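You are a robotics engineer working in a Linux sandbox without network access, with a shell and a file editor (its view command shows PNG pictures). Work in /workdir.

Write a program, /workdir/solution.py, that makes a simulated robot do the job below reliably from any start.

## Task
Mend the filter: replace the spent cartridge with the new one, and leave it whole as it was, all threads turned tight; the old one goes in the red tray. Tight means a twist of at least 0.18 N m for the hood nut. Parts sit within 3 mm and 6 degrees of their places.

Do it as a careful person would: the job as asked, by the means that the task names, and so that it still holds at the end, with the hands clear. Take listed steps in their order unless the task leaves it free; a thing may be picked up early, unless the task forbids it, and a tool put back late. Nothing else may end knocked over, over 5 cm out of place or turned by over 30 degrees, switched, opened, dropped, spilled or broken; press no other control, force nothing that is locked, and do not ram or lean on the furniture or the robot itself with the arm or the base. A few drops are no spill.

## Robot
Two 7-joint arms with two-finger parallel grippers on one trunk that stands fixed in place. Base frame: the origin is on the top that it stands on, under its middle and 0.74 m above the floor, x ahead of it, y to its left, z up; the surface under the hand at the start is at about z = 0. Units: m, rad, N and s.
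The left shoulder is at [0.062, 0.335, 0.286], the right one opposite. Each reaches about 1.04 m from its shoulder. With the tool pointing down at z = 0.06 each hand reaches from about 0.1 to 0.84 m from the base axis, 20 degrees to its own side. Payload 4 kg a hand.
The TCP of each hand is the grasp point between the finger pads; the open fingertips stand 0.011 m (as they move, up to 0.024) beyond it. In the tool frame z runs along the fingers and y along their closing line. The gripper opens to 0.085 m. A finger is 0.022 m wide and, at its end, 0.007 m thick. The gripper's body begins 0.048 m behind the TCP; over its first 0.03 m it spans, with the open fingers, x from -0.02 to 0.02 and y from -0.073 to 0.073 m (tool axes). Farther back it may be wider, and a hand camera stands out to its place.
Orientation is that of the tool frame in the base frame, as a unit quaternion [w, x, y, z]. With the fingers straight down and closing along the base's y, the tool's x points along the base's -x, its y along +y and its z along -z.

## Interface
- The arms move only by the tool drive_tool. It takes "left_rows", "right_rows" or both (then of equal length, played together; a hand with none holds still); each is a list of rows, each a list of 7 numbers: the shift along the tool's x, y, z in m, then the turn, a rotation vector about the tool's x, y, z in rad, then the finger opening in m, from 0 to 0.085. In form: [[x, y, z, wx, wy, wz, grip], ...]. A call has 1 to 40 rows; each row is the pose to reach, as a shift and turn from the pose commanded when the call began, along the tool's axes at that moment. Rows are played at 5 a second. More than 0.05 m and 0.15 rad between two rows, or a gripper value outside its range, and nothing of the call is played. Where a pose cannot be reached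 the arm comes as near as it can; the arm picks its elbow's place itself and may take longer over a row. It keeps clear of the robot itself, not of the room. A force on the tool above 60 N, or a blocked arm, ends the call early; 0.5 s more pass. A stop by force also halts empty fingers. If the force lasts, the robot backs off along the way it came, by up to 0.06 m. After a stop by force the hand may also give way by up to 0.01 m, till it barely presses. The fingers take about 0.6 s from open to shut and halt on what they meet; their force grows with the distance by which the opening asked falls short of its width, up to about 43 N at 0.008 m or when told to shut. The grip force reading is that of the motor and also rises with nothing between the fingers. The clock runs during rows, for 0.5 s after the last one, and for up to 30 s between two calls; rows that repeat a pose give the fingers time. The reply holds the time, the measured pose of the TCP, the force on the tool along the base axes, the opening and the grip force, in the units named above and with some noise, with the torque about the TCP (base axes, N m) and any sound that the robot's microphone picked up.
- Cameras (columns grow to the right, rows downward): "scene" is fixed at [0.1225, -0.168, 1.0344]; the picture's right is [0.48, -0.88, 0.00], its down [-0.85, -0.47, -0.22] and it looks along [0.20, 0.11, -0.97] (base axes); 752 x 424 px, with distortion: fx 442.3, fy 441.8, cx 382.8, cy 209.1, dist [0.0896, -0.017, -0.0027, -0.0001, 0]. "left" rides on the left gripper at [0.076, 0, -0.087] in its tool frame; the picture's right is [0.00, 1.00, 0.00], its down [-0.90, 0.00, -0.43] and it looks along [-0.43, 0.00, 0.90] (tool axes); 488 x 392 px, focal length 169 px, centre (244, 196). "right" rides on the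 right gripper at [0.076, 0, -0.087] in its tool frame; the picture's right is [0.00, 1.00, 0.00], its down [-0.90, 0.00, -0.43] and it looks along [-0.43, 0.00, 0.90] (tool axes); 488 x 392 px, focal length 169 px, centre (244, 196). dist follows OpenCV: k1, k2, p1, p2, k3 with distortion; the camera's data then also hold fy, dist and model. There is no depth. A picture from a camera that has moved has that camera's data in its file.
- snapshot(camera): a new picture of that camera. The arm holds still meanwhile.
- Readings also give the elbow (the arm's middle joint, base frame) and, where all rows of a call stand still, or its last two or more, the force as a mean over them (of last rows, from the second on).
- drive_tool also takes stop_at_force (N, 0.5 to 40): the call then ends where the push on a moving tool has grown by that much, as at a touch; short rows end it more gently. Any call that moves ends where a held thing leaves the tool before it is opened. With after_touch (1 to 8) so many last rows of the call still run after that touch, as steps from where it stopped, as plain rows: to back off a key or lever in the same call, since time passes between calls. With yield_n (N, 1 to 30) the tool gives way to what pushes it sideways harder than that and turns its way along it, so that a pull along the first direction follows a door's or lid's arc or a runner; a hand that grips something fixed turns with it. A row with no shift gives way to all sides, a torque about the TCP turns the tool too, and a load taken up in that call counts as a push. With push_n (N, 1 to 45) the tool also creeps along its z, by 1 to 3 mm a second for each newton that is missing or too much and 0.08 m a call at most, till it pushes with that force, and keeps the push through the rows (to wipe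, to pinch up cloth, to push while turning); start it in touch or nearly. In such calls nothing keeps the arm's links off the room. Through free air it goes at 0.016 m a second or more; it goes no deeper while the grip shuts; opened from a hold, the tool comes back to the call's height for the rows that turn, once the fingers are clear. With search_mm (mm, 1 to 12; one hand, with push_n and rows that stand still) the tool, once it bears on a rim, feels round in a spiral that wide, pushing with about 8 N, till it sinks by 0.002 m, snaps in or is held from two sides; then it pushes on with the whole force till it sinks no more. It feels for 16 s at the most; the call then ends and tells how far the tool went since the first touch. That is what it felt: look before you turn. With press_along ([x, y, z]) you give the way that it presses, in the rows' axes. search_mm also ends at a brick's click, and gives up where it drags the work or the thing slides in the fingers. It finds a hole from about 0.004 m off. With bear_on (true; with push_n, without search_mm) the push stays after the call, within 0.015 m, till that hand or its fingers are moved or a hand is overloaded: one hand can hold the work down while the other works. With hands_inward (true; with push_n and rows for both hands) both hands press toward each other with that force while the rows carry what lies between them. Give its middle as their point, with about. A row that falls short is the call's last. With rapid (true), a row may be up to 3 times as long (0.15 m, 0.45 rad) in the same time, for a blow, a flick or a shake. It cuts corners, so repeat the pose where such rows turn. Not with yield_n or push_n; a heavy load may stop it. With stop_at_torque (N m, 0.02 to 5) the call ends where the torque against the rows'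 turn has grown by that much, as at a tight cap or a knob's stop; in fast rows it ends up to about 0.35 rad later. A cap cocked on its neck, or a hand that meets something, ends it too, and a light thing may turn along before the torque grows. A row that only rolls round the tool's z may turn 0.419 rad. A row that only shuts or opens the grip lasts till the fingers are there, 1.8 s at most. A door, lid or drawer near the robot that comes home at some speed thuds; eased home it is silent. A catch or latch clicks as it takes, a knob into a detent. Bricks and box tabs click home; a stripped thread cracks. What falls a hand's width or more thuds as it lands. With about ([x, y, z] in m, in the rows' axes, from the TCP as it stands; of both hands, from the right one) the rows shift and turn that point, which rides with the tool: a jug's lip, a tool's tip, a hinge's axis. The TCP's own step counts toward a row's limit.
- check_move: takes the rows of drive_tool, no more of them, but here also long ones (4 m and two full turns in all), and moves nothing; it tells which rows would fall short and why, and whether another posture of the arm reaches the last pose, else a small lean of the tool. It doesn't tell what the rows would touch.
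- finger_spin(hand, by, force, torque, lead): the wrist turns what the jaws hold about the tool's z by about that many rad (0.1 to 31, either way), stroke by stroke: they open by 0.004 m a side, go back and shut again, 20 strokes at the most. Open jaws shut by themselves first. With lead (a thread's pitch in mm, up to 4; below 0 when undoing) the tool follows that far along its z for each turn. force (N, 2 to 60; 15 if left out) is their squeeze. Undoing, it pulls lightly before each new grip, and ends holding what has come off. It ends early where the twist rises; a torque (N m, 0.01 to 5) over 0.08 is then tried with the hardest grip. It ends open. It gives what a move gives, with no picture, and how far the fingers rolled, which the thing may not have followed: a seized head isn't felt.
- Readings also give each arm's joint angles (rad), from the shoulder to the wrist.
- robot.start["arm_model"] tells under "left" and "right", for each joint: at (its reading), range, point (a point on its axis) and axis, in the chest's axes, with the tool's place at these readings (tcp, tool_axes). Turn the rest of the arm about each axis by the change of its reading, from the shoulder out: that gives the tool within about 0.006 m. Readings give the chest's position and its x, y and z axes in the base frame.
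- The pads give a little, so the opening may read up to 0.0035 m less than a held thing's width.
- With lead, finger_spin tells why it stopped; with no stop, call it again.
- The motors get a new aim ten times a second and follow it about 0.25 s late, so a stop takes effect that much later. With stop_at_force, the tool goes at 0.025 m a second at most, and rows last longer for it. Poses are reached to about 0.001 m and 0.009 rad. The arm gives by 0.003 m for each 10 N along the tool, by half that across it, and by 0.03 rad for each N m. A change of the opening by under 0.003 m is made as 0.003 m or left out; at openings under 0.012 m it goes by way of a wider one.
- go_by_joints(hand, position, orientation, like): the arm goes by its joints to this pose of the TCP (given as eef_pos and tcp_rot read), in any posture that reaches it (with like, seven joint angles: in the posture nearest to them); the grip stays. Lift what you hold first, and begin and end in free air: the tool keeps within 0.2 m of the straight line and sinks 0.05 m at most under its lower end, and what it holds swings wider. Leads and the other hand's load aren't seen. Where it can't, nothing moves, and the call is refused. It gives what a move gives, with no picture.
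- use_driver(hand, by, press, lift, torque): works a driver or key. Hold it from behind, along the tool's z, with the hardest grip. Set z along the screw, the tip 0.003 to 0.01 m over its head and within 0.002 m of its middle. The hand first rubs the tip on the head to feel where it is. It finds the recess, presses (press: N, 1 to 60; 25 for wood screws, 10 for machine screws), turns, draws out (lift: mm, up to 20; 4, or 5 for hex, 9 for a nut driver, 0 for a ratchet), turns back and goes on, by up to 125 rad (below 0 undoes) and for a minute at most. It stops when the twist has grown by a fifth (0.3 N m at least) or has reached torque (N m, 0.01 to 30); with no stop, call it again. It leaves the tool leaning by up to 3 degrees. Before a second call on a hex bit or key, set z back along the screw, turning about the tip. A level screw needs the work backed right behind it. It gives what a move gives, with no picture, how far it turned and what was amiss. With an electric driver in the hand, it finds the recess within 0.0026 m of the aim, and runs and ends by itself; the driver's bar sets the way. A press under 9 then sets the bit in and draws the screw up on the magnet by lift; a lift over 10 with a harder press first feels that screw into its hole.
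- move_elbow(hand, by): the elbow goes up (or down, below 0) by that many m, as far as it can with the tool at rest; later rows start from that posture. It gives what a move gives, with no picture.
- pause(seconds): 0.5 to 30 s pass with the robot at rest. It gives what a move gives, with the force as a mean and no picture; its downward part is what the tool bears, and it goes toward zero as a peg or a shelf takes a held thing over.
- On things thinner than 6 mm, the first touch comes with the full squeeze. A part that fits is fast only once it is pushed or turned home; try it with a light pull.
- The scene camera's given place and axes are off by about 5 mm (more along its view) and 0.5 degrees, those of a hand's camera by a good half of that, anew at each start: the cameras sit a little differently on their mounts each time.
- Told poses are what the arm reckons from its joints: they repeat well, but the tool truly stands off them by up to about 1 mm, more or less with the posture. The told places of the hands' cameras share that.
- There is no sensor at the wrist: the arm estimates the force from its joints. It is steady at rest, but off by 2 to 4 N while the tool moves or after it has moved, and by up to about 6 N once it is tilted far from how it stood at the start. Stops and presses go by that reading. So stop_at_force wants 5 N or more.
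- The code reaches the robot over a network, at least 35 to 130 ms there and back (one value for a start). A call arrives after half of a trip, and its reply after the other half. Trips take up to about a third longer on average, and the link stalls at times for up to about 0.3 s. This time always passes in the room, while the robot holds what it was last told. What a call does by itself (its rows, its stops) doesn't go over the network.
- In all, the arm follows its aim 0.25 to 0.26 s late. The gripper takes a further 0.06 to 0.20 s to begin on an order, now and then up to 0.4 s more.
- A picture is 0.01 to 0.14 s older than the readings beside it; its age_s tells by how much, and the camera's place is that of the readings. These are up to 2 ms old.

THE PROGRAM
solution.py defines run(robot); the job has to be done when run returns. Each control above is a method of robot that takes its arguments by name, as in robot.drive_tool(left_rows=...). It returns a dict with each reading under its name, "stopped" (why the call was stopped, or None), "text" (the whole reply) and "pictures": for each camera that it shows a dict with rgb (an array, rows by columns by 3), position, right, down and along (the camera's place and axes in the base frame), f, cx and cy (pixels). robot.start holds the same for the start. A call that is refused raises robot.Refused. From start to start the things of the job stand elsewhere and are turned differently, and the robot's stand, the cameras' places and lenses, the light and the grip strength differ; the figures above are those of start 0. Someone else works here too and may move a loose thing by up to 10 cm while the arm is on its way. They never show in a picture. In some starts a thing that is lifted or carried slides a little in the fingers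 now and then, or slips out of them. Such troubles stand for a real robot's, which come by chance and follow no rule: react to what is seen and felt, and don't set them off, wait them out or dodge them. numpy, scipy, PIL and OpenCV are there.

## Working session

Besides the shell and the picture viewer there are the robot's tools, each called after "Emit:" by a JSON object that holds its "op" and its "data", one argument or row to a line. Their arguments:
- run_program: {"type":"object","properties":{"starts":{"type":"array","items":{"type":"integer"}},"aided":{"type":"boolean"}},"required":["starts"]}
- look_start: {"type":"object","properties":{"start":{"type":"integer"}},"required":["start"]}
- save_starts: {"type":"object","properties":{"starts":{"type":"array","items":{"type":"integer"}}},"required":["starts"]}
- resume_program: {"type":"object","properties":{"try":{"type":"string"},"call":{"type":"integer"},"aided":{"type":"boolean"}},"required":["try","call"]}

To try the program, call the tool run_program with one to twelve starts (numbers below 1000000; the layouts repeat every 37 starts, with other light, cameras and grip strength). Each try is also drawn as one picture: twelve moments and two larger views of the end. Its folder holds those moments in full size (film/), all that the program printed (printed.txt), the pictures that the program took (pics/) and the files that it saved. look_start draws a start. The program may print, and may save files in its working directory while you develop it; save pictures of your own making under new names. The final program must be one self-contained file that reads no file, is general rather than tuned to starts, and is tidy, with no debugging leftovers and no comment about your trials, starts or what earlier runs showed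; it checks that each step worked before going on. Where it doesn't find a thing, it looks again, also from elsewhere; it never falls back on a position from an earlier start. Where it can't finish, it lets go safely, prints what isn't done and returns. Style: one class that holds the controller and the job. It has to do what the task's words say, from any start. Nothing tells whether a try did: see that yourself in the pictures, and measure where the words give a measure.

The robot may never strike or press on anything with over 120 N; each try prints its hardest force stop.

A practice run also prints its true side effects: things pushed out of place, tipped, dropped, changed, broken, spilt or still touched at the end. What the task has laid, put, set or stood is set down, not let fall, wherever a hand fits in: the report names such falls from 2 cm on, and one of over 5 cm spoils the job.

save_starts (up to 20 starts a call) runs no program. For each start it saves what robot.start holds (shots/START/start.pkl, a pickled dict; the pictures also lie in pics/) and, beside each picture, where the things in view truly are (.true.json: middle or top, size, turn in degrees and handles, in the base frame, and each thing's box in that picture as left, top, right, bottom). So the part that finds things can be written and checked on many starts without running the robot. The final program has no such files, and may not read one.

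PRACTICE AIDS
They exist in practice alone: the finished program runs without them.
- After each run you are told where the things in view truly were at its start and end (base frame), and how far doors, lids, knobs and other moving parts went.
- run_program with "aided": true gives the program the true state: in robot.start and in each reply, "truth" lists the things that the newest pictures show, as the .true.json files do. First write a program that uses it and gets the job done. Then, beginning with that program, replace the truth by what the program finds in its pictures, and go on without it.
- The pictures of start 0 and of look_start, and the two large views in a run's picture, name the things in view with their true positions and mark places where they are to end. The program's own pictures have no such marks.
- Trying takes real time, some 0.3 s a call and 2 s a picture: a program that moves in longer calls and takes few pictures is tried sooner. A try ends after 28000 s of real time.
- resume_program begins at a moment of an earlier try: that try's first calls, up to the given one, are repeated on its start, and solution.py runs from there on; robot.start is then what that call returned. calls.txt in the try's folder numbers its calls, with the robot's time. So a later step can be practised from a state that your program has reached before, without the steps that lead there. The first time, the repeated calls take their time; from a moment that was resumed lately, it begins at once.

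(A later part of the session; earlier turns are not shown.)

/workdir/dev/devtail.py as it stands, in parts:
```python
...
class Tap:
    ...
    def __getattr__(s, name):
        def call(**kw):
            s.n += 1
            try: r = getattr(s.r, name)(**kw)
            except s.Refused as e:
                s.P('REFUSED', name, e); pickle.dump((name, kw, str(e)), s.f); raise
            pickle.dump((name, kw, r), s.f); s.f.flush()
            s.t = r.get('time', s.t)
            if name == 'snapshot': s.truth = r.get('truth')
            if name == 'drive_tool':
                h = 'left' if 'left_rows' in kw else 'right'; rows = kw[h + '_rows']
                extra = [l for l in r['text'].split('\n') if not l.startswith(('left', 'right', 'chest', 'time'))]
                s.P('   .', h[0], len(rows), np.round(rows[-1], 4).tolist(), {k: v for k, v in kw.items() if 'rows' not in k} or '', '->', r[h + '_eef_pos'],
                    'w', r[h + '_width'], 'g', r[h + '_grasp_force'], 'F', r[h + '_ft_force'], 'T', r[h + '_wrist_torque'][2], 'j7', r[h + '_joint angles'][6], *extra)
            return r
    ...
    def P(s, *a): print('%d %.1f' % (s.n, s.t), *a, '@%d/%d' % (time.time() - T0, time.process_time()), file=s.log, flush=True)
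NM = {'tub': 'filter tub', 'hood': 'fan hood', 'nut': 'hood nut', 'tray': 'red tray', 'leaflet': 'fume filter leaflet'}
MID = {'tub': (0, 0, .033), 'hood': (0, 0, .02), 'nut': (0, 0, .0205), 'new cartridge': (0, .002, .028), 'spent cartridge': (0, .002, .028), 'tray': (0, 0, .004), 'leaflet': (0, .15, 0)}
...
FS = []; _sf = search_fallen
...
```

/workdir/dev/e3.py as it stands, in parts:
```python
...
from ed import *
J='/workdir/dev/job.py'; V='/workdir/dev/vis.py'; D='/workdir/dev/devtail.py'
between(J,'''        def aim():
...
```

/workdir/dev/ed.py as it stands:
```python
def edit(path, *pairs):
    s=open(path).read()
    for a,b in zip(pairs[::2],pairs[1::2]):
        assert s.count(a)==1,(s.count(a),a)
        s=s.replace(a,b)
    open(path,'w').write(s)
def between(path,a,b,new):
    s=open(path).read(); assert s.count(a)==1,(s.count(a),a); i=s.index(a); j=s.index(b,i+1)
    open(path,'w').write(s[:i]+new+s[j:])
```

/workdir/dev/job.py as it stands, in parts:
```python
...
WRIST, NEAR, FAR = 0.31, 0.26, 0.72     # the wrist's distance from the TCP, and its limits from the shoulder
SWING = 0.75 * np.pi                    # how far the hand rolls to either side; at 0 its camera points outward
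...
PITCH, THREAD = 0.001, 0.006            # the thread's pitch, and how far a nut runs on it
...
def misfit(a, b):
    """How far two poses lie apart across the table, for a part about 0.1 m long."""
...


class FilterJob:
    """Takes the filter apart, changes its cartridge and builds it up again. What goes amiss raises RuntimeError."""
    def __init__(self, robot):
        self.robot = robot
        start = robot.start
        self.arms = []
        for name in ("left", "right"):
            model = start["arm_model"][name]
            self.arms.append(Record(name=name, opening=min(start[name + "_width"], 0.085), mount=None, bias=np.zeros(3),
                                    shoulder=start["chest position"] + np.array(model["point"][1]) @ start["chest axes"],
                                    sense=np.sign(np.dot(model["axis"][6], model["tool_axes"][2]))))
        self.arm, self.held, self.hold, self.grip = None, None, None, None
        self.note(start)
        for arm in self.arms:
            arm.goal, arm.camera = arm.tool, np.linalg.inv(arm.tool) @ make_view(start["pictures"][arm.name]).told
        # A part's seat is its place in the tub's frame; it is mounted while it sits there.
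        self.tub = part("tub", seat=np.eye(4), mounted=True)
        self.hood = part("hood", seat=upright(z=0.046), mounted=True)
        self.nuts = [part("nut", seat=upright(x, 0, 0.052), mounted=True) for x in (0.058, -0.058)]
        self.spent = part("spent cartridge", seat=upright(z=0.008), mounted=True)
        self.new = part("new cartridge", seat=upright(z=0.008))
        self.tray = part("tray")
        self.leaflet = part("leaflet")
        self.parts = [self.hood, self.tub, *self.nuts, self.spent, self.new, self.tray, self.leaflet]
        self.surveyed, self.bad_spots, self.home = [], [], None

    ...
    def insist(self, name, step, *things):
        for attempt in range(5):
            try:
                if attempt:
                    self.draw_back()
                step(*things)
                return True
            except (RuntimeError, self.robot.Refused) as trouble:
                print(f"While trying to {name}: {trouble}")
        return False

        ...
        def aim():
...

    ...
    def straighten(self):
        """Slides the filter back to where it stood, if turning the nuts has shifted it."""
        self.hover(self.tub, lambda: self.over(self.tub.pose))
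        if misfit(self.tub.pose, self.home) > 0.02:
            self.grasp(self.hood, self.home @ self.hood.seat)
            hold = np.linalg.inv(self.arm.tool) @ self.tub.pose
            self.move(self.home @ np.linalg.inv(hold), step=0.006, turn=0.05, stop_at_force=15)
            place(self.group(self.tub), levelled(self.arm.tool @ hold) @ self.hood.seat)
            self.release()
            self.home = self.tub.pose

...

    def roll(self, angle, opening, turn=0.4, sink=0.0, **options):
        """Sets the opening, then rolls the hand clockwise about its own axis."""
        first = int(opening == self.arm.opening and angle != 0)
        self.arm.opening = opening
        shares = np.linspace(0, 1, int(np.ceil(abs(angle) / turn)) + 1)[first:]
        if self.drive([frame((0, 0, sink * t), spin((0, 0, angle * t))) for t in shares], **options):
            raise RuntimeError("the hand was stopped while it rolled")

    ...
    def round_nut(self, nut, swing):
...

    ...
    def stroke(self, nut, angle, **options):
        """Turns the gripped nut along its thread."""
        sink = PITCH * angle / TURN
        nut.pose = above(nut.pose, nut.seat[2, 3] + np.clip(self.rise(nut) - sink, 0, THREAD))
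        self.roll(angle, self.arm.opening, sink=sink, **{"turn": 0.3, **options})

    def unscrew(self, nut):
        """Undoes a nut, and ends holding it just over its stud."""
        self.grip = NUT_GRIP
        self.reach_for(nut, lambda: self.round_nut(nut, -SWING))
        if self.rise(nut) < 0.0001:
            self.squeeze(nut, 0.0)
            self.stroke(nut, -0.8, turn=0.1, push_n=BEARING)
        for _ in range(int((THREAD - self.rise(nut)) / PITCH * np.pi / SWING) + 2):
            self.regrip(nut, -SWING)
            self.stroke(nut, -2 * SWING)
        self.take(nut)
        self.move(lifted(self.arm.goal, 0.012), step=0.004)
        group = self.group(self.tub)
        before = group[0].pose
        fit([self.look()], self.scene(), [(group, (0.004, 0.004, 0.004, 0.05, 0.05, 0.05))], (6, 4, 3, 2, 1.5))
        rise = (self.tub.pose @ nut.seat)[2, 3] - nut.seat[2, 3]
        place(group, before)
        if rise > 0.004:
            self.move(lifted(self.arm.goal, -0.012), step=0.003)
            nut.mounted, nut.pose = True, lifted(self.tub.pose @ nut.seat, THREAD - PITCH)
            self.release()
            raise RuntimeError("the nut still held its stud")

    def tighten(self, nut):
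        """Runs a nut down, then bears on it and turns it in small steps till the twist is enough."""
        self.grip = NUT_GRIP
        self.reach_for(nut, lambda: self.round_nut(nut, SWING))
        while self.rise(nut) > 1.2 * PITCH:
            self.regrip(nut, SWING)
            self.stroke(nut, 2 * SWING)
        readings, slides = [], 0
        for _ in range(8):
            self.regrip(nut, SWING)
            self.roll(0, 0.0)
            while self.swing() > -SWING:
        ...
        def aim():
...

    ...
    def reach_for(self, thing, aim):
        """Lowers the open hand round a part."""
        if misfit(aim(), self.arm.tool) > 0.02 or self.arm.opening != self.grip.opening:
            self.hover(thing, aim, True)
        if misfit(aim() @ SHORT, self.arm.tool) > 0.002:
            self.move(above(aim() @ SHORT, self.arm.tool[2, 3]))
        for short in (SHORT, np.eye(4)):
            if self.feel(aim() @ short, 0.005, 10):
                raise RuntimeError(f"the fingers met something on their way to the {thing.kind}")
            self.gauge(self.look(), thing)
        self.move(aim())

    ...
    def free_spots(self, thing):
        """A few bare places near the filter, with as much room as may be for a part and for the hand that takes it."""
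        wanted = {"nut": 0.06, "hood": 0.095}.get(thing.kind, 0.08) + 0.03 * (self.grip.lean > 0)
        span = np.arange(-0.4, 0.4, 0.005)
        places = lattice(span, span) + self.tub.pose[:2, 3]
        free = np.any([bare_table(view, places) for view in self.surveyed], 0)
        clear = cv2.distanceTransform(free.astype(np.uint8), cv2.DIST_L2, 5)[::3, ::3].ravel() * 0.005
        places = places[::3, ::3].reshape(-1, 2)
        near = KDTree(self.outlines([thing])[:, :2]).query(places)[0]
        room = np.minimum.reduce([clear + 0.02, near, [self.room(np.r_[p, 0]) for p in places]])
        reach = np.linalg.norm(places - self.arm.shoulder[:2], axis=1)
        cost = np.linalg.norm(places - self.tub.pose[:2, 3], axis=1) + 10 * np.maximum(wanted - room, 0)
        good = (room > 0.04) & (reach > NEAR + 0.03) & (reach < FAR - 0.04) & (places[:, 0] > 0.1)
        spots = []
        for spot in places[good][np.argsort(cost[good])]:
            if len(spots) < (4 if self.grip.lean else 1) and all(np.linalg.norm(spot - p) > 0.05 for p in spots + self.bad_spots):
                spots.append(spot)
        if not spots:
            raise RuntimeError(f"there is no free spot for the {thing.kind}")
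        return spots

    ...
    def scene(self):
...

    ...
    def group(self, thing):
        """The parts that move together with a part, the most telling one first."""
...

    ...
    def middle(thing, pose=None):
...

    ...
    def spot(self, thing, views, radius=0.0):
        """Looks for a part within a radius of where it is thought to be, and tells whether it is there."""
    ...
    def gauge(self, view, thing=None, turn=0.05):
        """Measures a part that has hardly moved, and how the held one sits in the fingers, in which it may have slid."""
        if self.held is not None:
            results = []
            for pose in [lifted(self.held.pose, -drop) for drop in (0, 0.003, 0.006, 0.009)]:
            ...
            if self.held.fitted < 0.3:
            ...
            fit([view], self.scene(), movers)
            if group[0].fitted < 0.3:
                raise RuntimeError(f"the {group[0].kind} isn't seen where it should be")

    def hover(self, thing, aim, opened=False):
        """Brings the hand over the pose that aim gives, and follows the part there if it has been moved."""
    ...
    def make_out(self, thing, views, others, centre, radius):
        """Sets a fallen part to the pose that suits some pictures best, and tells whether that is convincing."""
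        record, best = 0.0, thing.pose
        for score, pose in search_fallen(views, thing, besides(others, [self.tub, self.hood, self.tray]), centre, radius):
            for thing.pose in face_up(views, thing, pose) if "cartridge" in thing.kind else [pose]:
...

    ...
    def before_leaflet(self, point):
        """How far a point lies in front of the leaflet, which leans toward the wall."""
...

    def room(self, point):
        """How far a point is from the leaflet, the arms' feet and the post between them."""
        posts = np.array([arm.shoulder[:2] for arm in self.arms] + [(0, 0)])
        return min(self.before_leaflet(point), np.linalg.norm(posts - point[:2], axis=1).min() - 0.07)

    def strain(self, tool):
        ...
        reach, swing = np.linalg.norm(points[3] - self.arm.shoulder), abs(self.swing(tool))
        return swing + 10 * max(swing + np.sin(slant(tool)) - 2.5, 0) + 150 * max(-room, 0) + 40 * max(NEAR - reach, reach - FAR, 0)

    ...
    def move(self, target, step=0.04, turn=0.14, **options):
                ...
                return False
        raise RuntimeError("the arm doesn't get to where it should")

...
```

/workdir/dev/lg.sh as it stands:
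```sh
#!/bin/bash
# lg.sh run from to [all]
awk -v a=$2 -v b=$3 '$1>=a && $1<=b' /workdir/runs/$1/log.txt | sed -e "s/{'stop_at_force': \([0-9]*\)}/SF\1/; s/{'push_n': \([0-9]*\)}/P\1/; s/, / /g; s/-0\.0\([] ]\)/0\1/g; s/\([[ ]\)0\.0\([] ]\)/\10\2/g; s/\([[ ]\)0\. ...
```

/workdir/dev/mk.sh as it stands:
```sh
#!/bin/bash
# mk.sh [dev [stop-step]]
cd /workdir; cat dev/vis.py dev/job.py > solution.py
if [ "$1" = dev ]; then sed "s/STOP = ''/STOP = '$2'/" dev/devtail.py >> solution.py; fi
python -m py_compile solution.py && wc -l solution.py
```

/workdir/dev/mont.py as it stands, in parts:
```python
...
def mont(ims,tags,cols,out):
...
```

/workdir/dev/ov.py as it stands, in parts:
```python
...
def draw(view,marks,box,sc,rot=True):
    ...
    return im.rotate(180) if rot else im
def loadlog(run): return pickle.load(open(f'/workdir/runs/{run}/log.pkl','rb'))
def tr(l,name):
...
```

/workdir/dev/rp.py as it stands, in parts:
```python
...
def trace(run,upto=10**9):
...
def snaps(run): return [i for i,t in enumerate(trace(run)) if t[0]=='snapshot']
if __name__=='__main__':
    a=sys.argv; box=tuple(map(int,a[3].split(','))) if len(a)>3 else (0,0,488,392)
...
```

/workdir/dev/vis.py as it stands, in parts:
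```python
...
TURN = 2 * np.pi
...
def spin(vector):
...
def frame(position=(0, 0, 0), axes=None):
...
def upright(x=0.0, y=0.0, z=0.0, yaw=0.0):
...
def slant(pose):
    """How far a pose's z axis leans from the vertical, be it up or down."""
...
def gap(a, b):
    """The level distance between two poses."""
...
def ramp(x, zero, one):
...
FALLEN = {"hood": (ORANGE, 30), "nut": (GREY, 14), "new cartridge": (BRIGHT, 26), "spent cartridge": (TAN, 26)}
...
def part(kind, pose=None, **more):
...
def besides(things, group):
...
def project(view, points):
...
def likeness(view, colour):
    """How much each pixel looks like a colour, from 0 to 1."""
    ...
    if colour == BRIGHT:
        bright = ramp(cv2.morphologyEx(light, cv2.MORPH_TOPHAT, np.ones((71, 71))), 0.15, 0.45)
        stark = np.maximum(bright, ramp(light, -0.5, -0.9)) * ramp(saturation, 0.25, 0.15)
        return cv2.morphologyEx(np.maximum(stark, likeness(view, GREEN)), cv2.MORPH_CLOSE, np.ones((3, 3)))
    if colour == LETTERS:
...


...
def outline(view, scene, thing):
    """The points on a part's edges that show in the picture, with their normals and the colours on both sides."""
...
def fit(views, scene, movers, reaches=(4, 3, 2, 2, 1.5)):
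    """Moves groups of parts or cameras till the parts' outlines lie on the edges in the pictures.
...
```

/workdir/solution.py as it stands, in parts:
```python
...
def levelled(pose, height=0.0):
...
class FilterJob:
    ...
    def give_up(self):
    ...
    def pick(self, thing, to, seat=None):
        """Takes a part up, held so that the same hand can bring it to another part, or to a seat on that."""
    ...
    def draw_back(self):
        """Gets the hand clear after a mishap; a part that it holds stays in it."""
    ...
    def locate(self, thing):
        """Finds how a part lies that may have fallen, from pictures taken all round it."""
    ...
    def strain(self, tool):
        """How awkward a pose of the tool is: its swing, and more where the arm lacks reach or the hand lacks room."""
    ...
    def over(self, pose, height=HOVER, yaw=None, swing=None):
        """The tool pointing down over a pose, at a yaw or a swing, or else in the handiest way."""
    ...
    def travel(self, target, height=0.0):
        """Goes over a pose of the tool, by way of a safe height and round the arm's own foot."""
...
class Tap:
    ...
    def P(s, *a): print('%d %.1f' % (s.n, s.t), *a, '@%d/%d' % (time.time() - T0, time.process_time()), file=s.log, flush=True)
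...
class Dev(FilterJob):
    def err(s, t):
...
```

```bash
cd /workdir && W=260 dev/lg.sh 020_start3 177 180 all | cut -d@ -f1 | grep ' \. ' ; n=$(grep -m1 "doesn't get to" runs/020_start3/log.txt | cut -d' ' -f1); W=300 dev/lg.sh 020_start3 $((n-4)) $((n-3)) all;  n=$(grep -m1 "doesn't get to" runs/020_start12/log.txt | cut -d' ' -f1); W=300 dev/lg.sh 020_start12 $((n-4)) $((n-3)) all; W=130 dev/lg.sh 020_start13 92 97 all | grep ' \. ';  W=130 dev/lg.sh 020_start9 275 287 all | grep ' \. '
```

```text
177 371.2 . l 1 [0 0 0 0 0 0 .054] -> [.2027 -.1437 .0338] w .0619 g 32.5 F [.2 2.6 -1.6] T .28 j7 2.159 
179 374.2 . l 11 [.0806 -.0001 -.0814 0 0 0 .054] -> [.2028 -.1441 .1486] w .0619 g 32.5 F [-.4 3.0 -2.0] T .24 j7 1.984 
180 376.5 . l 30 [.027 .0108 .0267 -.0039 -.6639 -2.5698 .054] -> [.1937 -.148 .1488] w .0536 g .1 F [.4 2.0 -1.9] T .16 j7 1.927 heard: thud STOP 8: the held thing left the tool;  
195 406.8 . l 13 [-.0449 .0451 .0007 .0006 .0003 1.5716 .085] -> [.1145 -.1789 .1647] w .0851 g 0 F [1.0 .9 -1.0] T -.03 j7 .223 @726/48
151 324.3 . l 7 [0 -.0002 -.0678 0 0 0 .054] -> [.1815 -.1417 .1402] w .0619 g 37.1 F [-.5 -.2 -1.0] T -.22 j7 .614 @620/26
152 326.1 . l 7 [.1656 -.0578 .0004 .0006 -.0011 .2988 .054] -> [.1972 -.2838 .1392] w .0619 g 37.1 F [-.1 .2 .4] T -.23 j7 .768 @623/27
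93 203.2 . l 2 [.0002 -.0012 -.0001 -.0005 -.0037 -.0044 .0378] -> [.2591 -.1293 .1031] w .0376 g .1 F [-1.9 -1.3 -.6] T -.14 j7 1
94 204.9 . l 1 [0 0 0 0 0 0 .021] -> [.2592 -.1295 .1029] w .0239 g 20.4 F [-.7 -.5 -1.6] T -.14 j7 1.585 @448/23
95 210.0 . l 16 [0 0 -.0008 0 0 -4.7124 .021] -> [.2595 -.1296 .1049] w .0239 g 20.0 F [-2.6 -2.0 -1.4] T -.14 j7 -1.651 @463/23
96 215.4 . l 13 [0 0 0 0 0 4.7124 .0378] -> [.259 -.1296 .1049] w .0384 g 0 F [-.5 -1.4 -1.2] T -.13 j7 1.628 @469/23
275 538.2 . l 16 [0 0 .0008 0 0 4.7124 .021] -> [.6036 .5549 .1055] w .0242 g 19.7 F [1.2 2.1 .5] T .1 j7 1.792 @921/50
276 544.0 . l 13 [0 0 0 0 0 -4.7169 .0378] -> [.6031 .555 .1053] w .0374 g .1 F [.8 .3 .5] T .22 j7 -1.789 @927/50
278 545.5 . l 2 [-.0018 -.0006 0 .0005 -.0022 .006 .0378] -> [.6045 .5541 .1058] w .0374 g 0 F [.2 -.3 -1.3] T .21 j7 -1.782 @929/
279 546.5 . l 1 [0 0 0 0 0 0 .021] -> [.6049 .5537 .1056] w .0242 g 19.2 F [-1.9 -2.3 -.2] T .2 j7 -1.784 @931/50
280 551.0 . l 16 [0 0 .0008 0 0 4.7124 .021] -> [.6047 .554 .1051] w .0242 g 19.3 F [.8 -1.4 .2] T .1 j7 1.848 @943/50
281 556.0 . l 13 [0 0 0 0 0 -4.7146 .0378] -> [.605 .5534 .1052] w .0382 g .1 F [-.7 .3 -1.3] T .12 j7 -1.799 @948/50
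283 557.4 . l 2 [.0001 .0004 -.0003 -.0008 .0017 .0021 .0378] -> [.6049 .5547 .1047] w .0382 g 0 F [0 -.4 -.2] T .1 j7 -1.796 @951
284 559.3 . l 1 [0 0 0 0 0 0 .021] -> [.6049 .5537 .105] w .0242 g 19.5 F [1.7 .2 -.5] T .06 j7 -1.794 @954/51
285 564.6 . l 16 [0 0 .0008 0 0 4.7124 .021] -> [.6048 .5539 .104] w .0242 g 19.6 F [-.6 2.3 -.4] T .1 j7 1.778 @968/51
286 570.2 . l 13 [0 0 0 0 0 -4.7146 .0378] -> [.6047 .5536 .105] w .0382 g .1 F [.3 -.6 .3] T .16 j7 -1.747 @974/51
```

```bash
cd /workdir && python - <<'E'
import sys; sys.path.insert(0,'/workdir/dev')
from rp import *
import glob,re
for run,n in (('020_start3',195),('020_start12',152)):
    T=trace(run,n); r=T[n][2]; print([l for l in r['text'].split('\n') if len(l)>75 or 'short' in l], r['left_elbow'], r['right_elbow'], r['right_eef_pos'], r['left_joint angles'])
E
python dev/mp.py 0,0,488,392 0.8 3 020_start3:185 020_start3:187 020_start3:189
```

```text
['left hand out of reach, approached as far as the arm can: row 9 (row 9: the arm would meet the other arm; short by 0.007 m and 0.157 rad)'] [0.086, 0.091, 0.631] [0.042, -0.3189, 0.7059] [0.314, -0.4744, 0.3599] [1.485, 0.607, 0.037, 1.487, -0.021, 1.052, 0.223]
['left hand out of reach, approached as far as the arm can: row 5 (row 5: the arm would meet the other arm; short by 0.004 m and 0.0 rad)'] [0.114, 0.0039, 0.5458] [-0.1251, -0.497, 0.6251] [0.1704, -0.5982, 0.36] [1.424, 0.901, 0.175, 0.993, -0.138, 1.257, 0.768]
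```

View /workdir/dev/a.png

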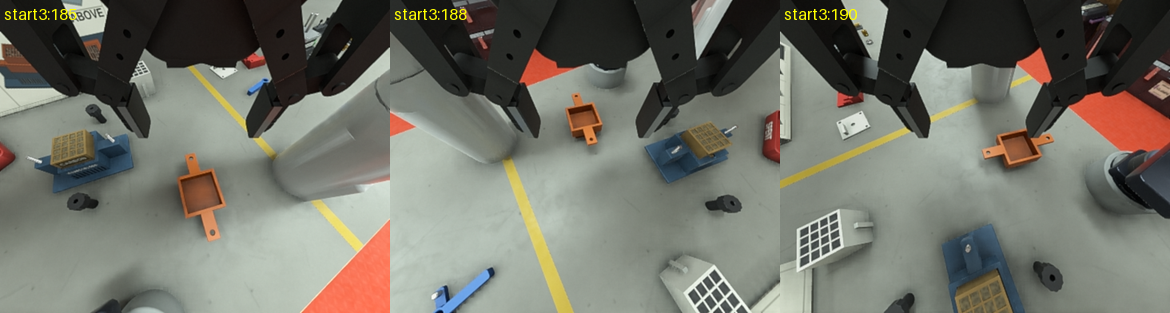

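```bash
cd /workdir && cat > dev/e4.py <<'E'
import sys; sys.path.insert(0,'/workdir/dev')
from ed import *
J='/workdir/dev/job.py'; V='/workdir/dev/vis.py'; D='/workdir/dev/devtail.py'
edit(J,'''self.surveyed, self.bad_spots, self.home = [], [], None''','''self.surveyed, self.bad_spots, self.shunned, self.home = [], [], [], None''',
'for attempt in range(5):','for attempt in range(8):',
'''    def roll(self, angle, opening, turn=0.4, sink=0.0, **options):
        """Sets the opening, then rolls the hand clockwise about its own axis."""''','''    def roll(self, angle, opening, turn=0.4, sink=(0.0, 0.0), **options):
        """Sets the opening, then rolls the hand clockwise about its own axis while it sinks from one depth to another."""''',
'frame((0, 0, sink * t), spin','frame((0, 0, np.interp(t, (0, 1), sink)), spin',
'''        """Turns the gripped nut along its thread."""
        sink = PITCH * angle / TURN
''','''        """Turns the gripped nut along its thread; the hand leans on it a little, so that the filter stays put."""
        sink, lean = PITCH * angle / TURN, 0.0 if "push_n" in options else 0.0012
''',
'sink=sink, **{"turn"','sink=(lean, lean + sink), **{"turn"',
'''            if group[0].fitted < 0.3:
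''','''            if group[0].fitted < 0.45 and not (thing.fallen or self.spot(thing, [view]) or self.spot(thing, [view], 0.06)):
                fit([view], self.scene(), movers)
            if group[0].fitted < 0.3:
''',
'''        posts = np.array([arm.shoulder[:2] for arm in self.arms] + [(0, 0)])
        return min(self.before_leaflet(point), np.linalg.norm(posts - point[:2], axis=1).min() - 0.07)''',
'''        feet = [np.linalg.norm(arm.shoulder[:2] - point[:2]) - (0.07 if arm is self.arm else 0.09) for arm in self.arms]
        return min(self.before_leaflet(point), np.linalg.norm(point[:2]) - 0.07, *feet)''',
'''        return swing + 10 * max(swing + np.sin(slant(tool)) - 2.5, 0) + 150 * max(-room, 0) + 40 * max(NEAR - reach, reach - FAR, 0)''',
'''        return swing + 10 * max(swing + np.sin(slant(tool)) - 2.5, 0) + 150 * max(-room, 0) \\
            + 40 * max(NEAR - reach, reach - FAR, 0) + 5 * sum(misfit(tool, pose) < 0.024 for pose in self.shunned)''',
'''        raise RuntimeError("the arm doesn't get to where it should")''','''        self.shunned.append(target)
        raise RuntimeError("the arm doesn't get to where it should")''',
'''                raise RuntimeError(f"the fingers met''','''                self.shunned.append(aim())
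                raise RuntimeError(f"the fingers met''',
'(4 if self.grip.lean else 1)','4',
'''        for score, pose in search_fallen(views, thing, besides(others, [self.tub, self.hood, self.tray]), centre, radius):''',
'''        screens = [t for t in besides(others, [self.hood, self.tray]) if t.kind == "nut" or not t.mounted]
        for score, pose in search_fallen(views, thing, screens, centre, radius):''',
'''        if misfit(aim(), self.arm.tool) > 0.02 or self.arm.opening != self.grip.opening:
            self.hover(thing, aim, True)
        if misfit''','''        if misfit''',
'''        self.reach_for(nut, lambda: self.round_nut(nut, -SWING))''','''        self.hover(nut, lambda: self.round_nut(nut, -SWING), True)
        self.reach_for(nut, lambda: self.round_nut(nut, -SWING))''',
'''        self.reach_for(nut, lambda: self.round_nut(nut, SWING))''','''        self.hover(nut, lambda: self.round_nut(nut, SWING), True)
        self.reach_for(nut, lambda: self.round_nut(nut, SWING))''')
edit(D,'''if not l.startswith(('left', 'right', 'chest', 'time'))]''','''if not l.startswith(('left', 'right', 'chest', 'time')) or 'out of reach' in l]''')
E
python dev/e4.py; cat > dev/mo.py <<'E'
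"""replays saved make_out calls: mo.py glob... ; overlays to dev/a.png"""
import sys,time,glob,pickle,re; sys.path.insert(0,'/workdir/dev')
import numpy as np
from ov import draw; from mont import mont
from PIL import Image
exec(open('/workdir/dev/vis.py').read()+open('/workdir/dev/job.py').read())
np.set_printoptions(suppress=True,linewidth=200,precision=1)
NM={'fan hood':'hood','hood nut':'nut'}
def load(f):
    n,kind,V,oth,(centre,radius),T=pickle.load(open(f,'rb')); T=T['things'] if isinstance(T,dict) else T or []
    j=FilterJob.__new__(FilterJob); others=[part(k,p) for k,p in oth]; th=part(kind,upright(*centre[:2]))
    by={o.kind:o for o in others}; j.tub=by['tub']; j.hood=by.get('hood',th); j.tray=by['tray']; j.parts=others+[th]
    for o in others: o.mounted=o.kind=='tub' or gap(o.pose,j.tub.pose)<.062 and o.pose[2,3]>.005
    t=[t for t in T if NM.get(t['name'],t['name'])==kind]
    if kind=='nut': t=[x for x in t if all(np.linalg.norm(FilterJob.middle(o)-x['centre'])>.008 for o in others if o.kind=='nut')]
    return j,th,V,others,centre,radius,(t[0] if t else None)
if __name__=='__main__':
  ims=[];tags=[]; _sf=search_fallen; FS=[]
  def search_fallen(*a):
    r=_sf(*a); FS[:]=[x[0] for x in r]; return r
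  for f in [f for g in sys.argv[1:] for f in sorted(glob.glob('/workdir/runs/'+g+'.pkl'))]:
    j,th,V,others,centre,radius,t=load(f); t0=time.time()
    ok=j.make_out(th,V,others,centre,radius); tag=re.sub(r'.*runs/|start|.pkl','',f)
    if ok: fit(V,j.scene(),[([th],(0,)*6)],(1.5,))
    print(tag,th.kind[:5],len(V),ok,'s%.2f f%.2f'%(max(FS or [0]),getattr(th,'fitted',0)),*(((j.middle(th)-t['centre'])*1e3,'tilt %.0f/%s z%.0f d%.0f'%(np.degrees(np.arccos(np.clip(th.pose[2,2],-1,1))),t['tilt'],t['centre'][2]*1e3,1e3*np.linalg.norm((t['centre']-centre)[:2]))) if t else ('unseen',)),'%.0fs'%(time.time()-t0),flush=True)
    c=np.array(t['centre']) if t else j.middle(th); v=V[1]; p=project(v,c).astype(int); r=int((0.04 if th.kind=='nut' else .065)*169/np.linalg.norm(v.pose[:3,3]-c)); box=(p[0]-r,p[1]-r,p[0]+r,p[1]+r)
    ims.append(draw(v,[(outline(v,j.scene(),th).pixels,'red')] if ok else [],box,100/r).resize((200,200))); tags.append(tag[4:])
    ims.append(Image.fromarray((255*likeness(v,FALLEN[th.kind][0])).astype(np.uint8)).convert('RGB').crop(box).resize((200,200)).rotate(180)); tags.append('')
  mont(ims,tags,6,'/workdir/dev/a.png')
E
ls runs/020_start30/mo* | tr '\n' ' ' | cut -c1-200; python dev/mo.py 020_start7/mo162 020_start9/mo* '020_start30/mo2[012]*' 020_start3/mo190
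```

```text
runs/020_start30/mo203.pkl runs/020_start30/mo210.pkl runs/020_start30/mo218.pkl runs/020_start30/mo226.pkl runs/020_start30/mo234.pkl runs/020_start30/mo242.pkl runs/020_start30/mo253.pkl runs/020_st
020_7/mo162 hood 4 True s0.92 f0.61 [0.9 0.9 0.6] tilt 1/0 z66 d3 8s
020_9/mo146 nut 4 True s0.82 f0.92 [ 1.  -1.   0.2] tilt 1/0 z21 d1 9s
020_30/mo203 new c 4 False s0.46 f0.17 [ 1.3 -6.4  0. ] tilt 0/0 z28 d7 10s
020_30/mo210 new c 3 False s0.47 f0.10 [151.3  -6.4   0. ] tilt 0/0 z28 d151 8s
020_30/mo218 new c 4 True s0.56 f0.86 [-2.3  0.2  0.3] tilt 0/0 z28 d145 9s
020_30/mo226 new c 4 False s0.40 f0.29 [-2.3  0.2  0. ] tilt 0/0 z28 d2 8s
020_3/mo190 hood 3 True s0.96 f0.72 [-0.8 -0.5  0.6] tilt 179/180 z20 d75 6s
```

View /workdir/dev/a.png

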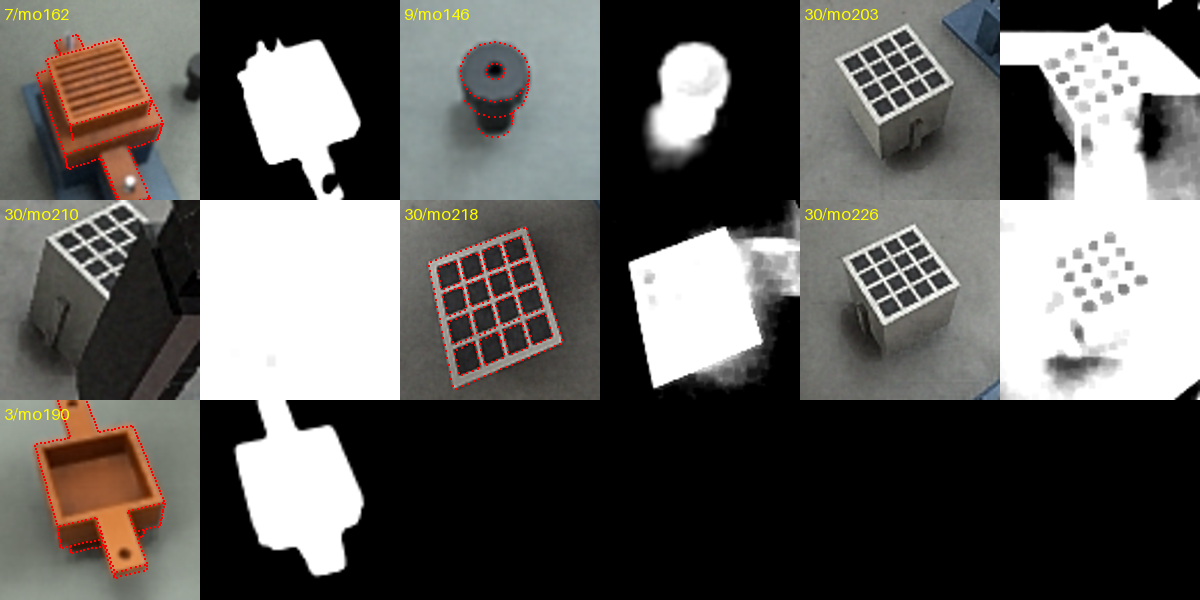

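```bash
cd /workdir && python - <<'E'
import sys; sys.path.insert(0,'/workdir/dev')
from ed import *
edit('/workdir/dev/vis.py','''        bright = ramp(cv2.morphologyEx(light, cv2.MORPH_TOPHAT, np.ones((71, 71))), 0.15, 0.45)
        stark = np.maximum(bright, ramp(light, -0.5, -0.9)) * ramp(saturation, 0.25, 0.15)
''','''        plain = ((saturation < 0.14) & (light > -0.6) & (light < 0.3)).astype(np.float32)
        light = light - cv2.blur(light * plain, (91, 91)) / (cv2.blur(plain, (91, 91)) + 1e-3)
        stark = np.maximum(ramp(light, 0.15, 0.35), ramp(light, -0.5, -0.8)) * ramp(saturation, 0.25, 0.15)
''')
E
python dev/mo.py '020_start30/mo2[0123]*'
cat > dev/exp_drop.py <<'E'
class Exp(Dev):
    scramble = False
    def awkwardness(s, thing, pose, grip):
        return super().awkwardness(thing, pose, grip) - (1.5 * grip.detour if s.scramble and grip.lean % 90 else 0)
    def toss(s, thing):
        if thing.fallen: s.locate(thing)
        if not thing.mounted: thing.fallen = True; s.scramble = True
        try: s.pick(thing, thing)
        finally: s.scramble = False
        r = s.rng; spot = s.tub.pose @ upright(*r.uniform(-.11, .11, 2))
        tools = [s.over(spot, swing=w) @ frame(axes=spin((r.normal(0, .15), k * .8, 0))) for k in (-1, 1) for w in (-1.5, 1.5, r.uniform(-1, 1))]
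        s.travel(min(tools, key=lambda t: (t @ s.hold)[2, 2] * 3 + s.strain(t)))
        s.held = None; s.roll(0, .085); s.robot.P('TOSSED', thing.kind)
        thing.pose, thing.fallen = levelled(thing.pose), True
    def run(s):
        seed = int(abs(s.robot.start['left_eef_pos'][0]) * 1e4 + s.robot.start['pictures']['scene']['f'] * 10); s.rng = np.random.default_rng(seed)
        s.insist('survey', s.survey)
        for thing, n in PLAN(s, seed):
            if n == 0: s.insist('aside', s.put_aside, thing); continue
            if n < 0: s.insist('toss', s.toss, thing); s.insist('discard', s.discard); continue
            for _ in range(n): s.insist('toss ' + thing.kind, s.toss, thing)
            ok = s.insist('stand ' + thing.kind, s.stand_up, thing); s.robot.P('RESULT', ok, s.err(thing))
            if not ok: s.give_up()
            if s.robot.t > 1000: break
    def insist(s, name, step, *things):
        s.robot.P('STEP', name)
        for attempt in range(3):
            try:
                if attempt: s.draw_back()
                step(*things); return True
            except (RuntimeError, s.robot.Refused) as e: s.robot.P('TROUBLE', e, [f.name for f in traceback.extract_tb(e.__traceback__)][1:])
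        return False
def run(robot): Exp(Tap(robot)).run()
def PLAN(s, seed):
    if seed % 2: return [(s.new, 1), (s.new, 2), (s.nuts[0], 1), (s.nuts[0], 2), (s.new, 1)]
    return [(s.nuts[0], 1), (s.nuts[1], 0), (s.hood, 2), (s.spent, -1), (s.hood, 1), (s.new, 1)]
E
dev/mk.sh dev && cat dev/exp_drop.py >> solution.py && python -m py_compile solution.py
```

```text
020_30/mo203 new c 4 True s0.91 f0.89 [-2.9 -0.1  0.1] tilt 0/0 z28 d7 8s
020_30/mo210 new c 3 True s0.84 f0.55 [-0.5 -1.7  1.7] tilt 102/0 z28 d151 6s
020_30/mo218 new c 4 True s0.95 f0.85 [-2.3  0.3  0.3] tilt 0/0 z28 d145 8s
020_30/mo226 new c 4 True s0.92 f0.90 [-2.9 -0.3  0.4] tilt 0/0 z28 d2 6s
020_30/mo234 new c 4 True s0.86 f0.47 [-1.4 -0.6  2.1] tilt 98/0 z28 d146 10s
1469 solution.py
```

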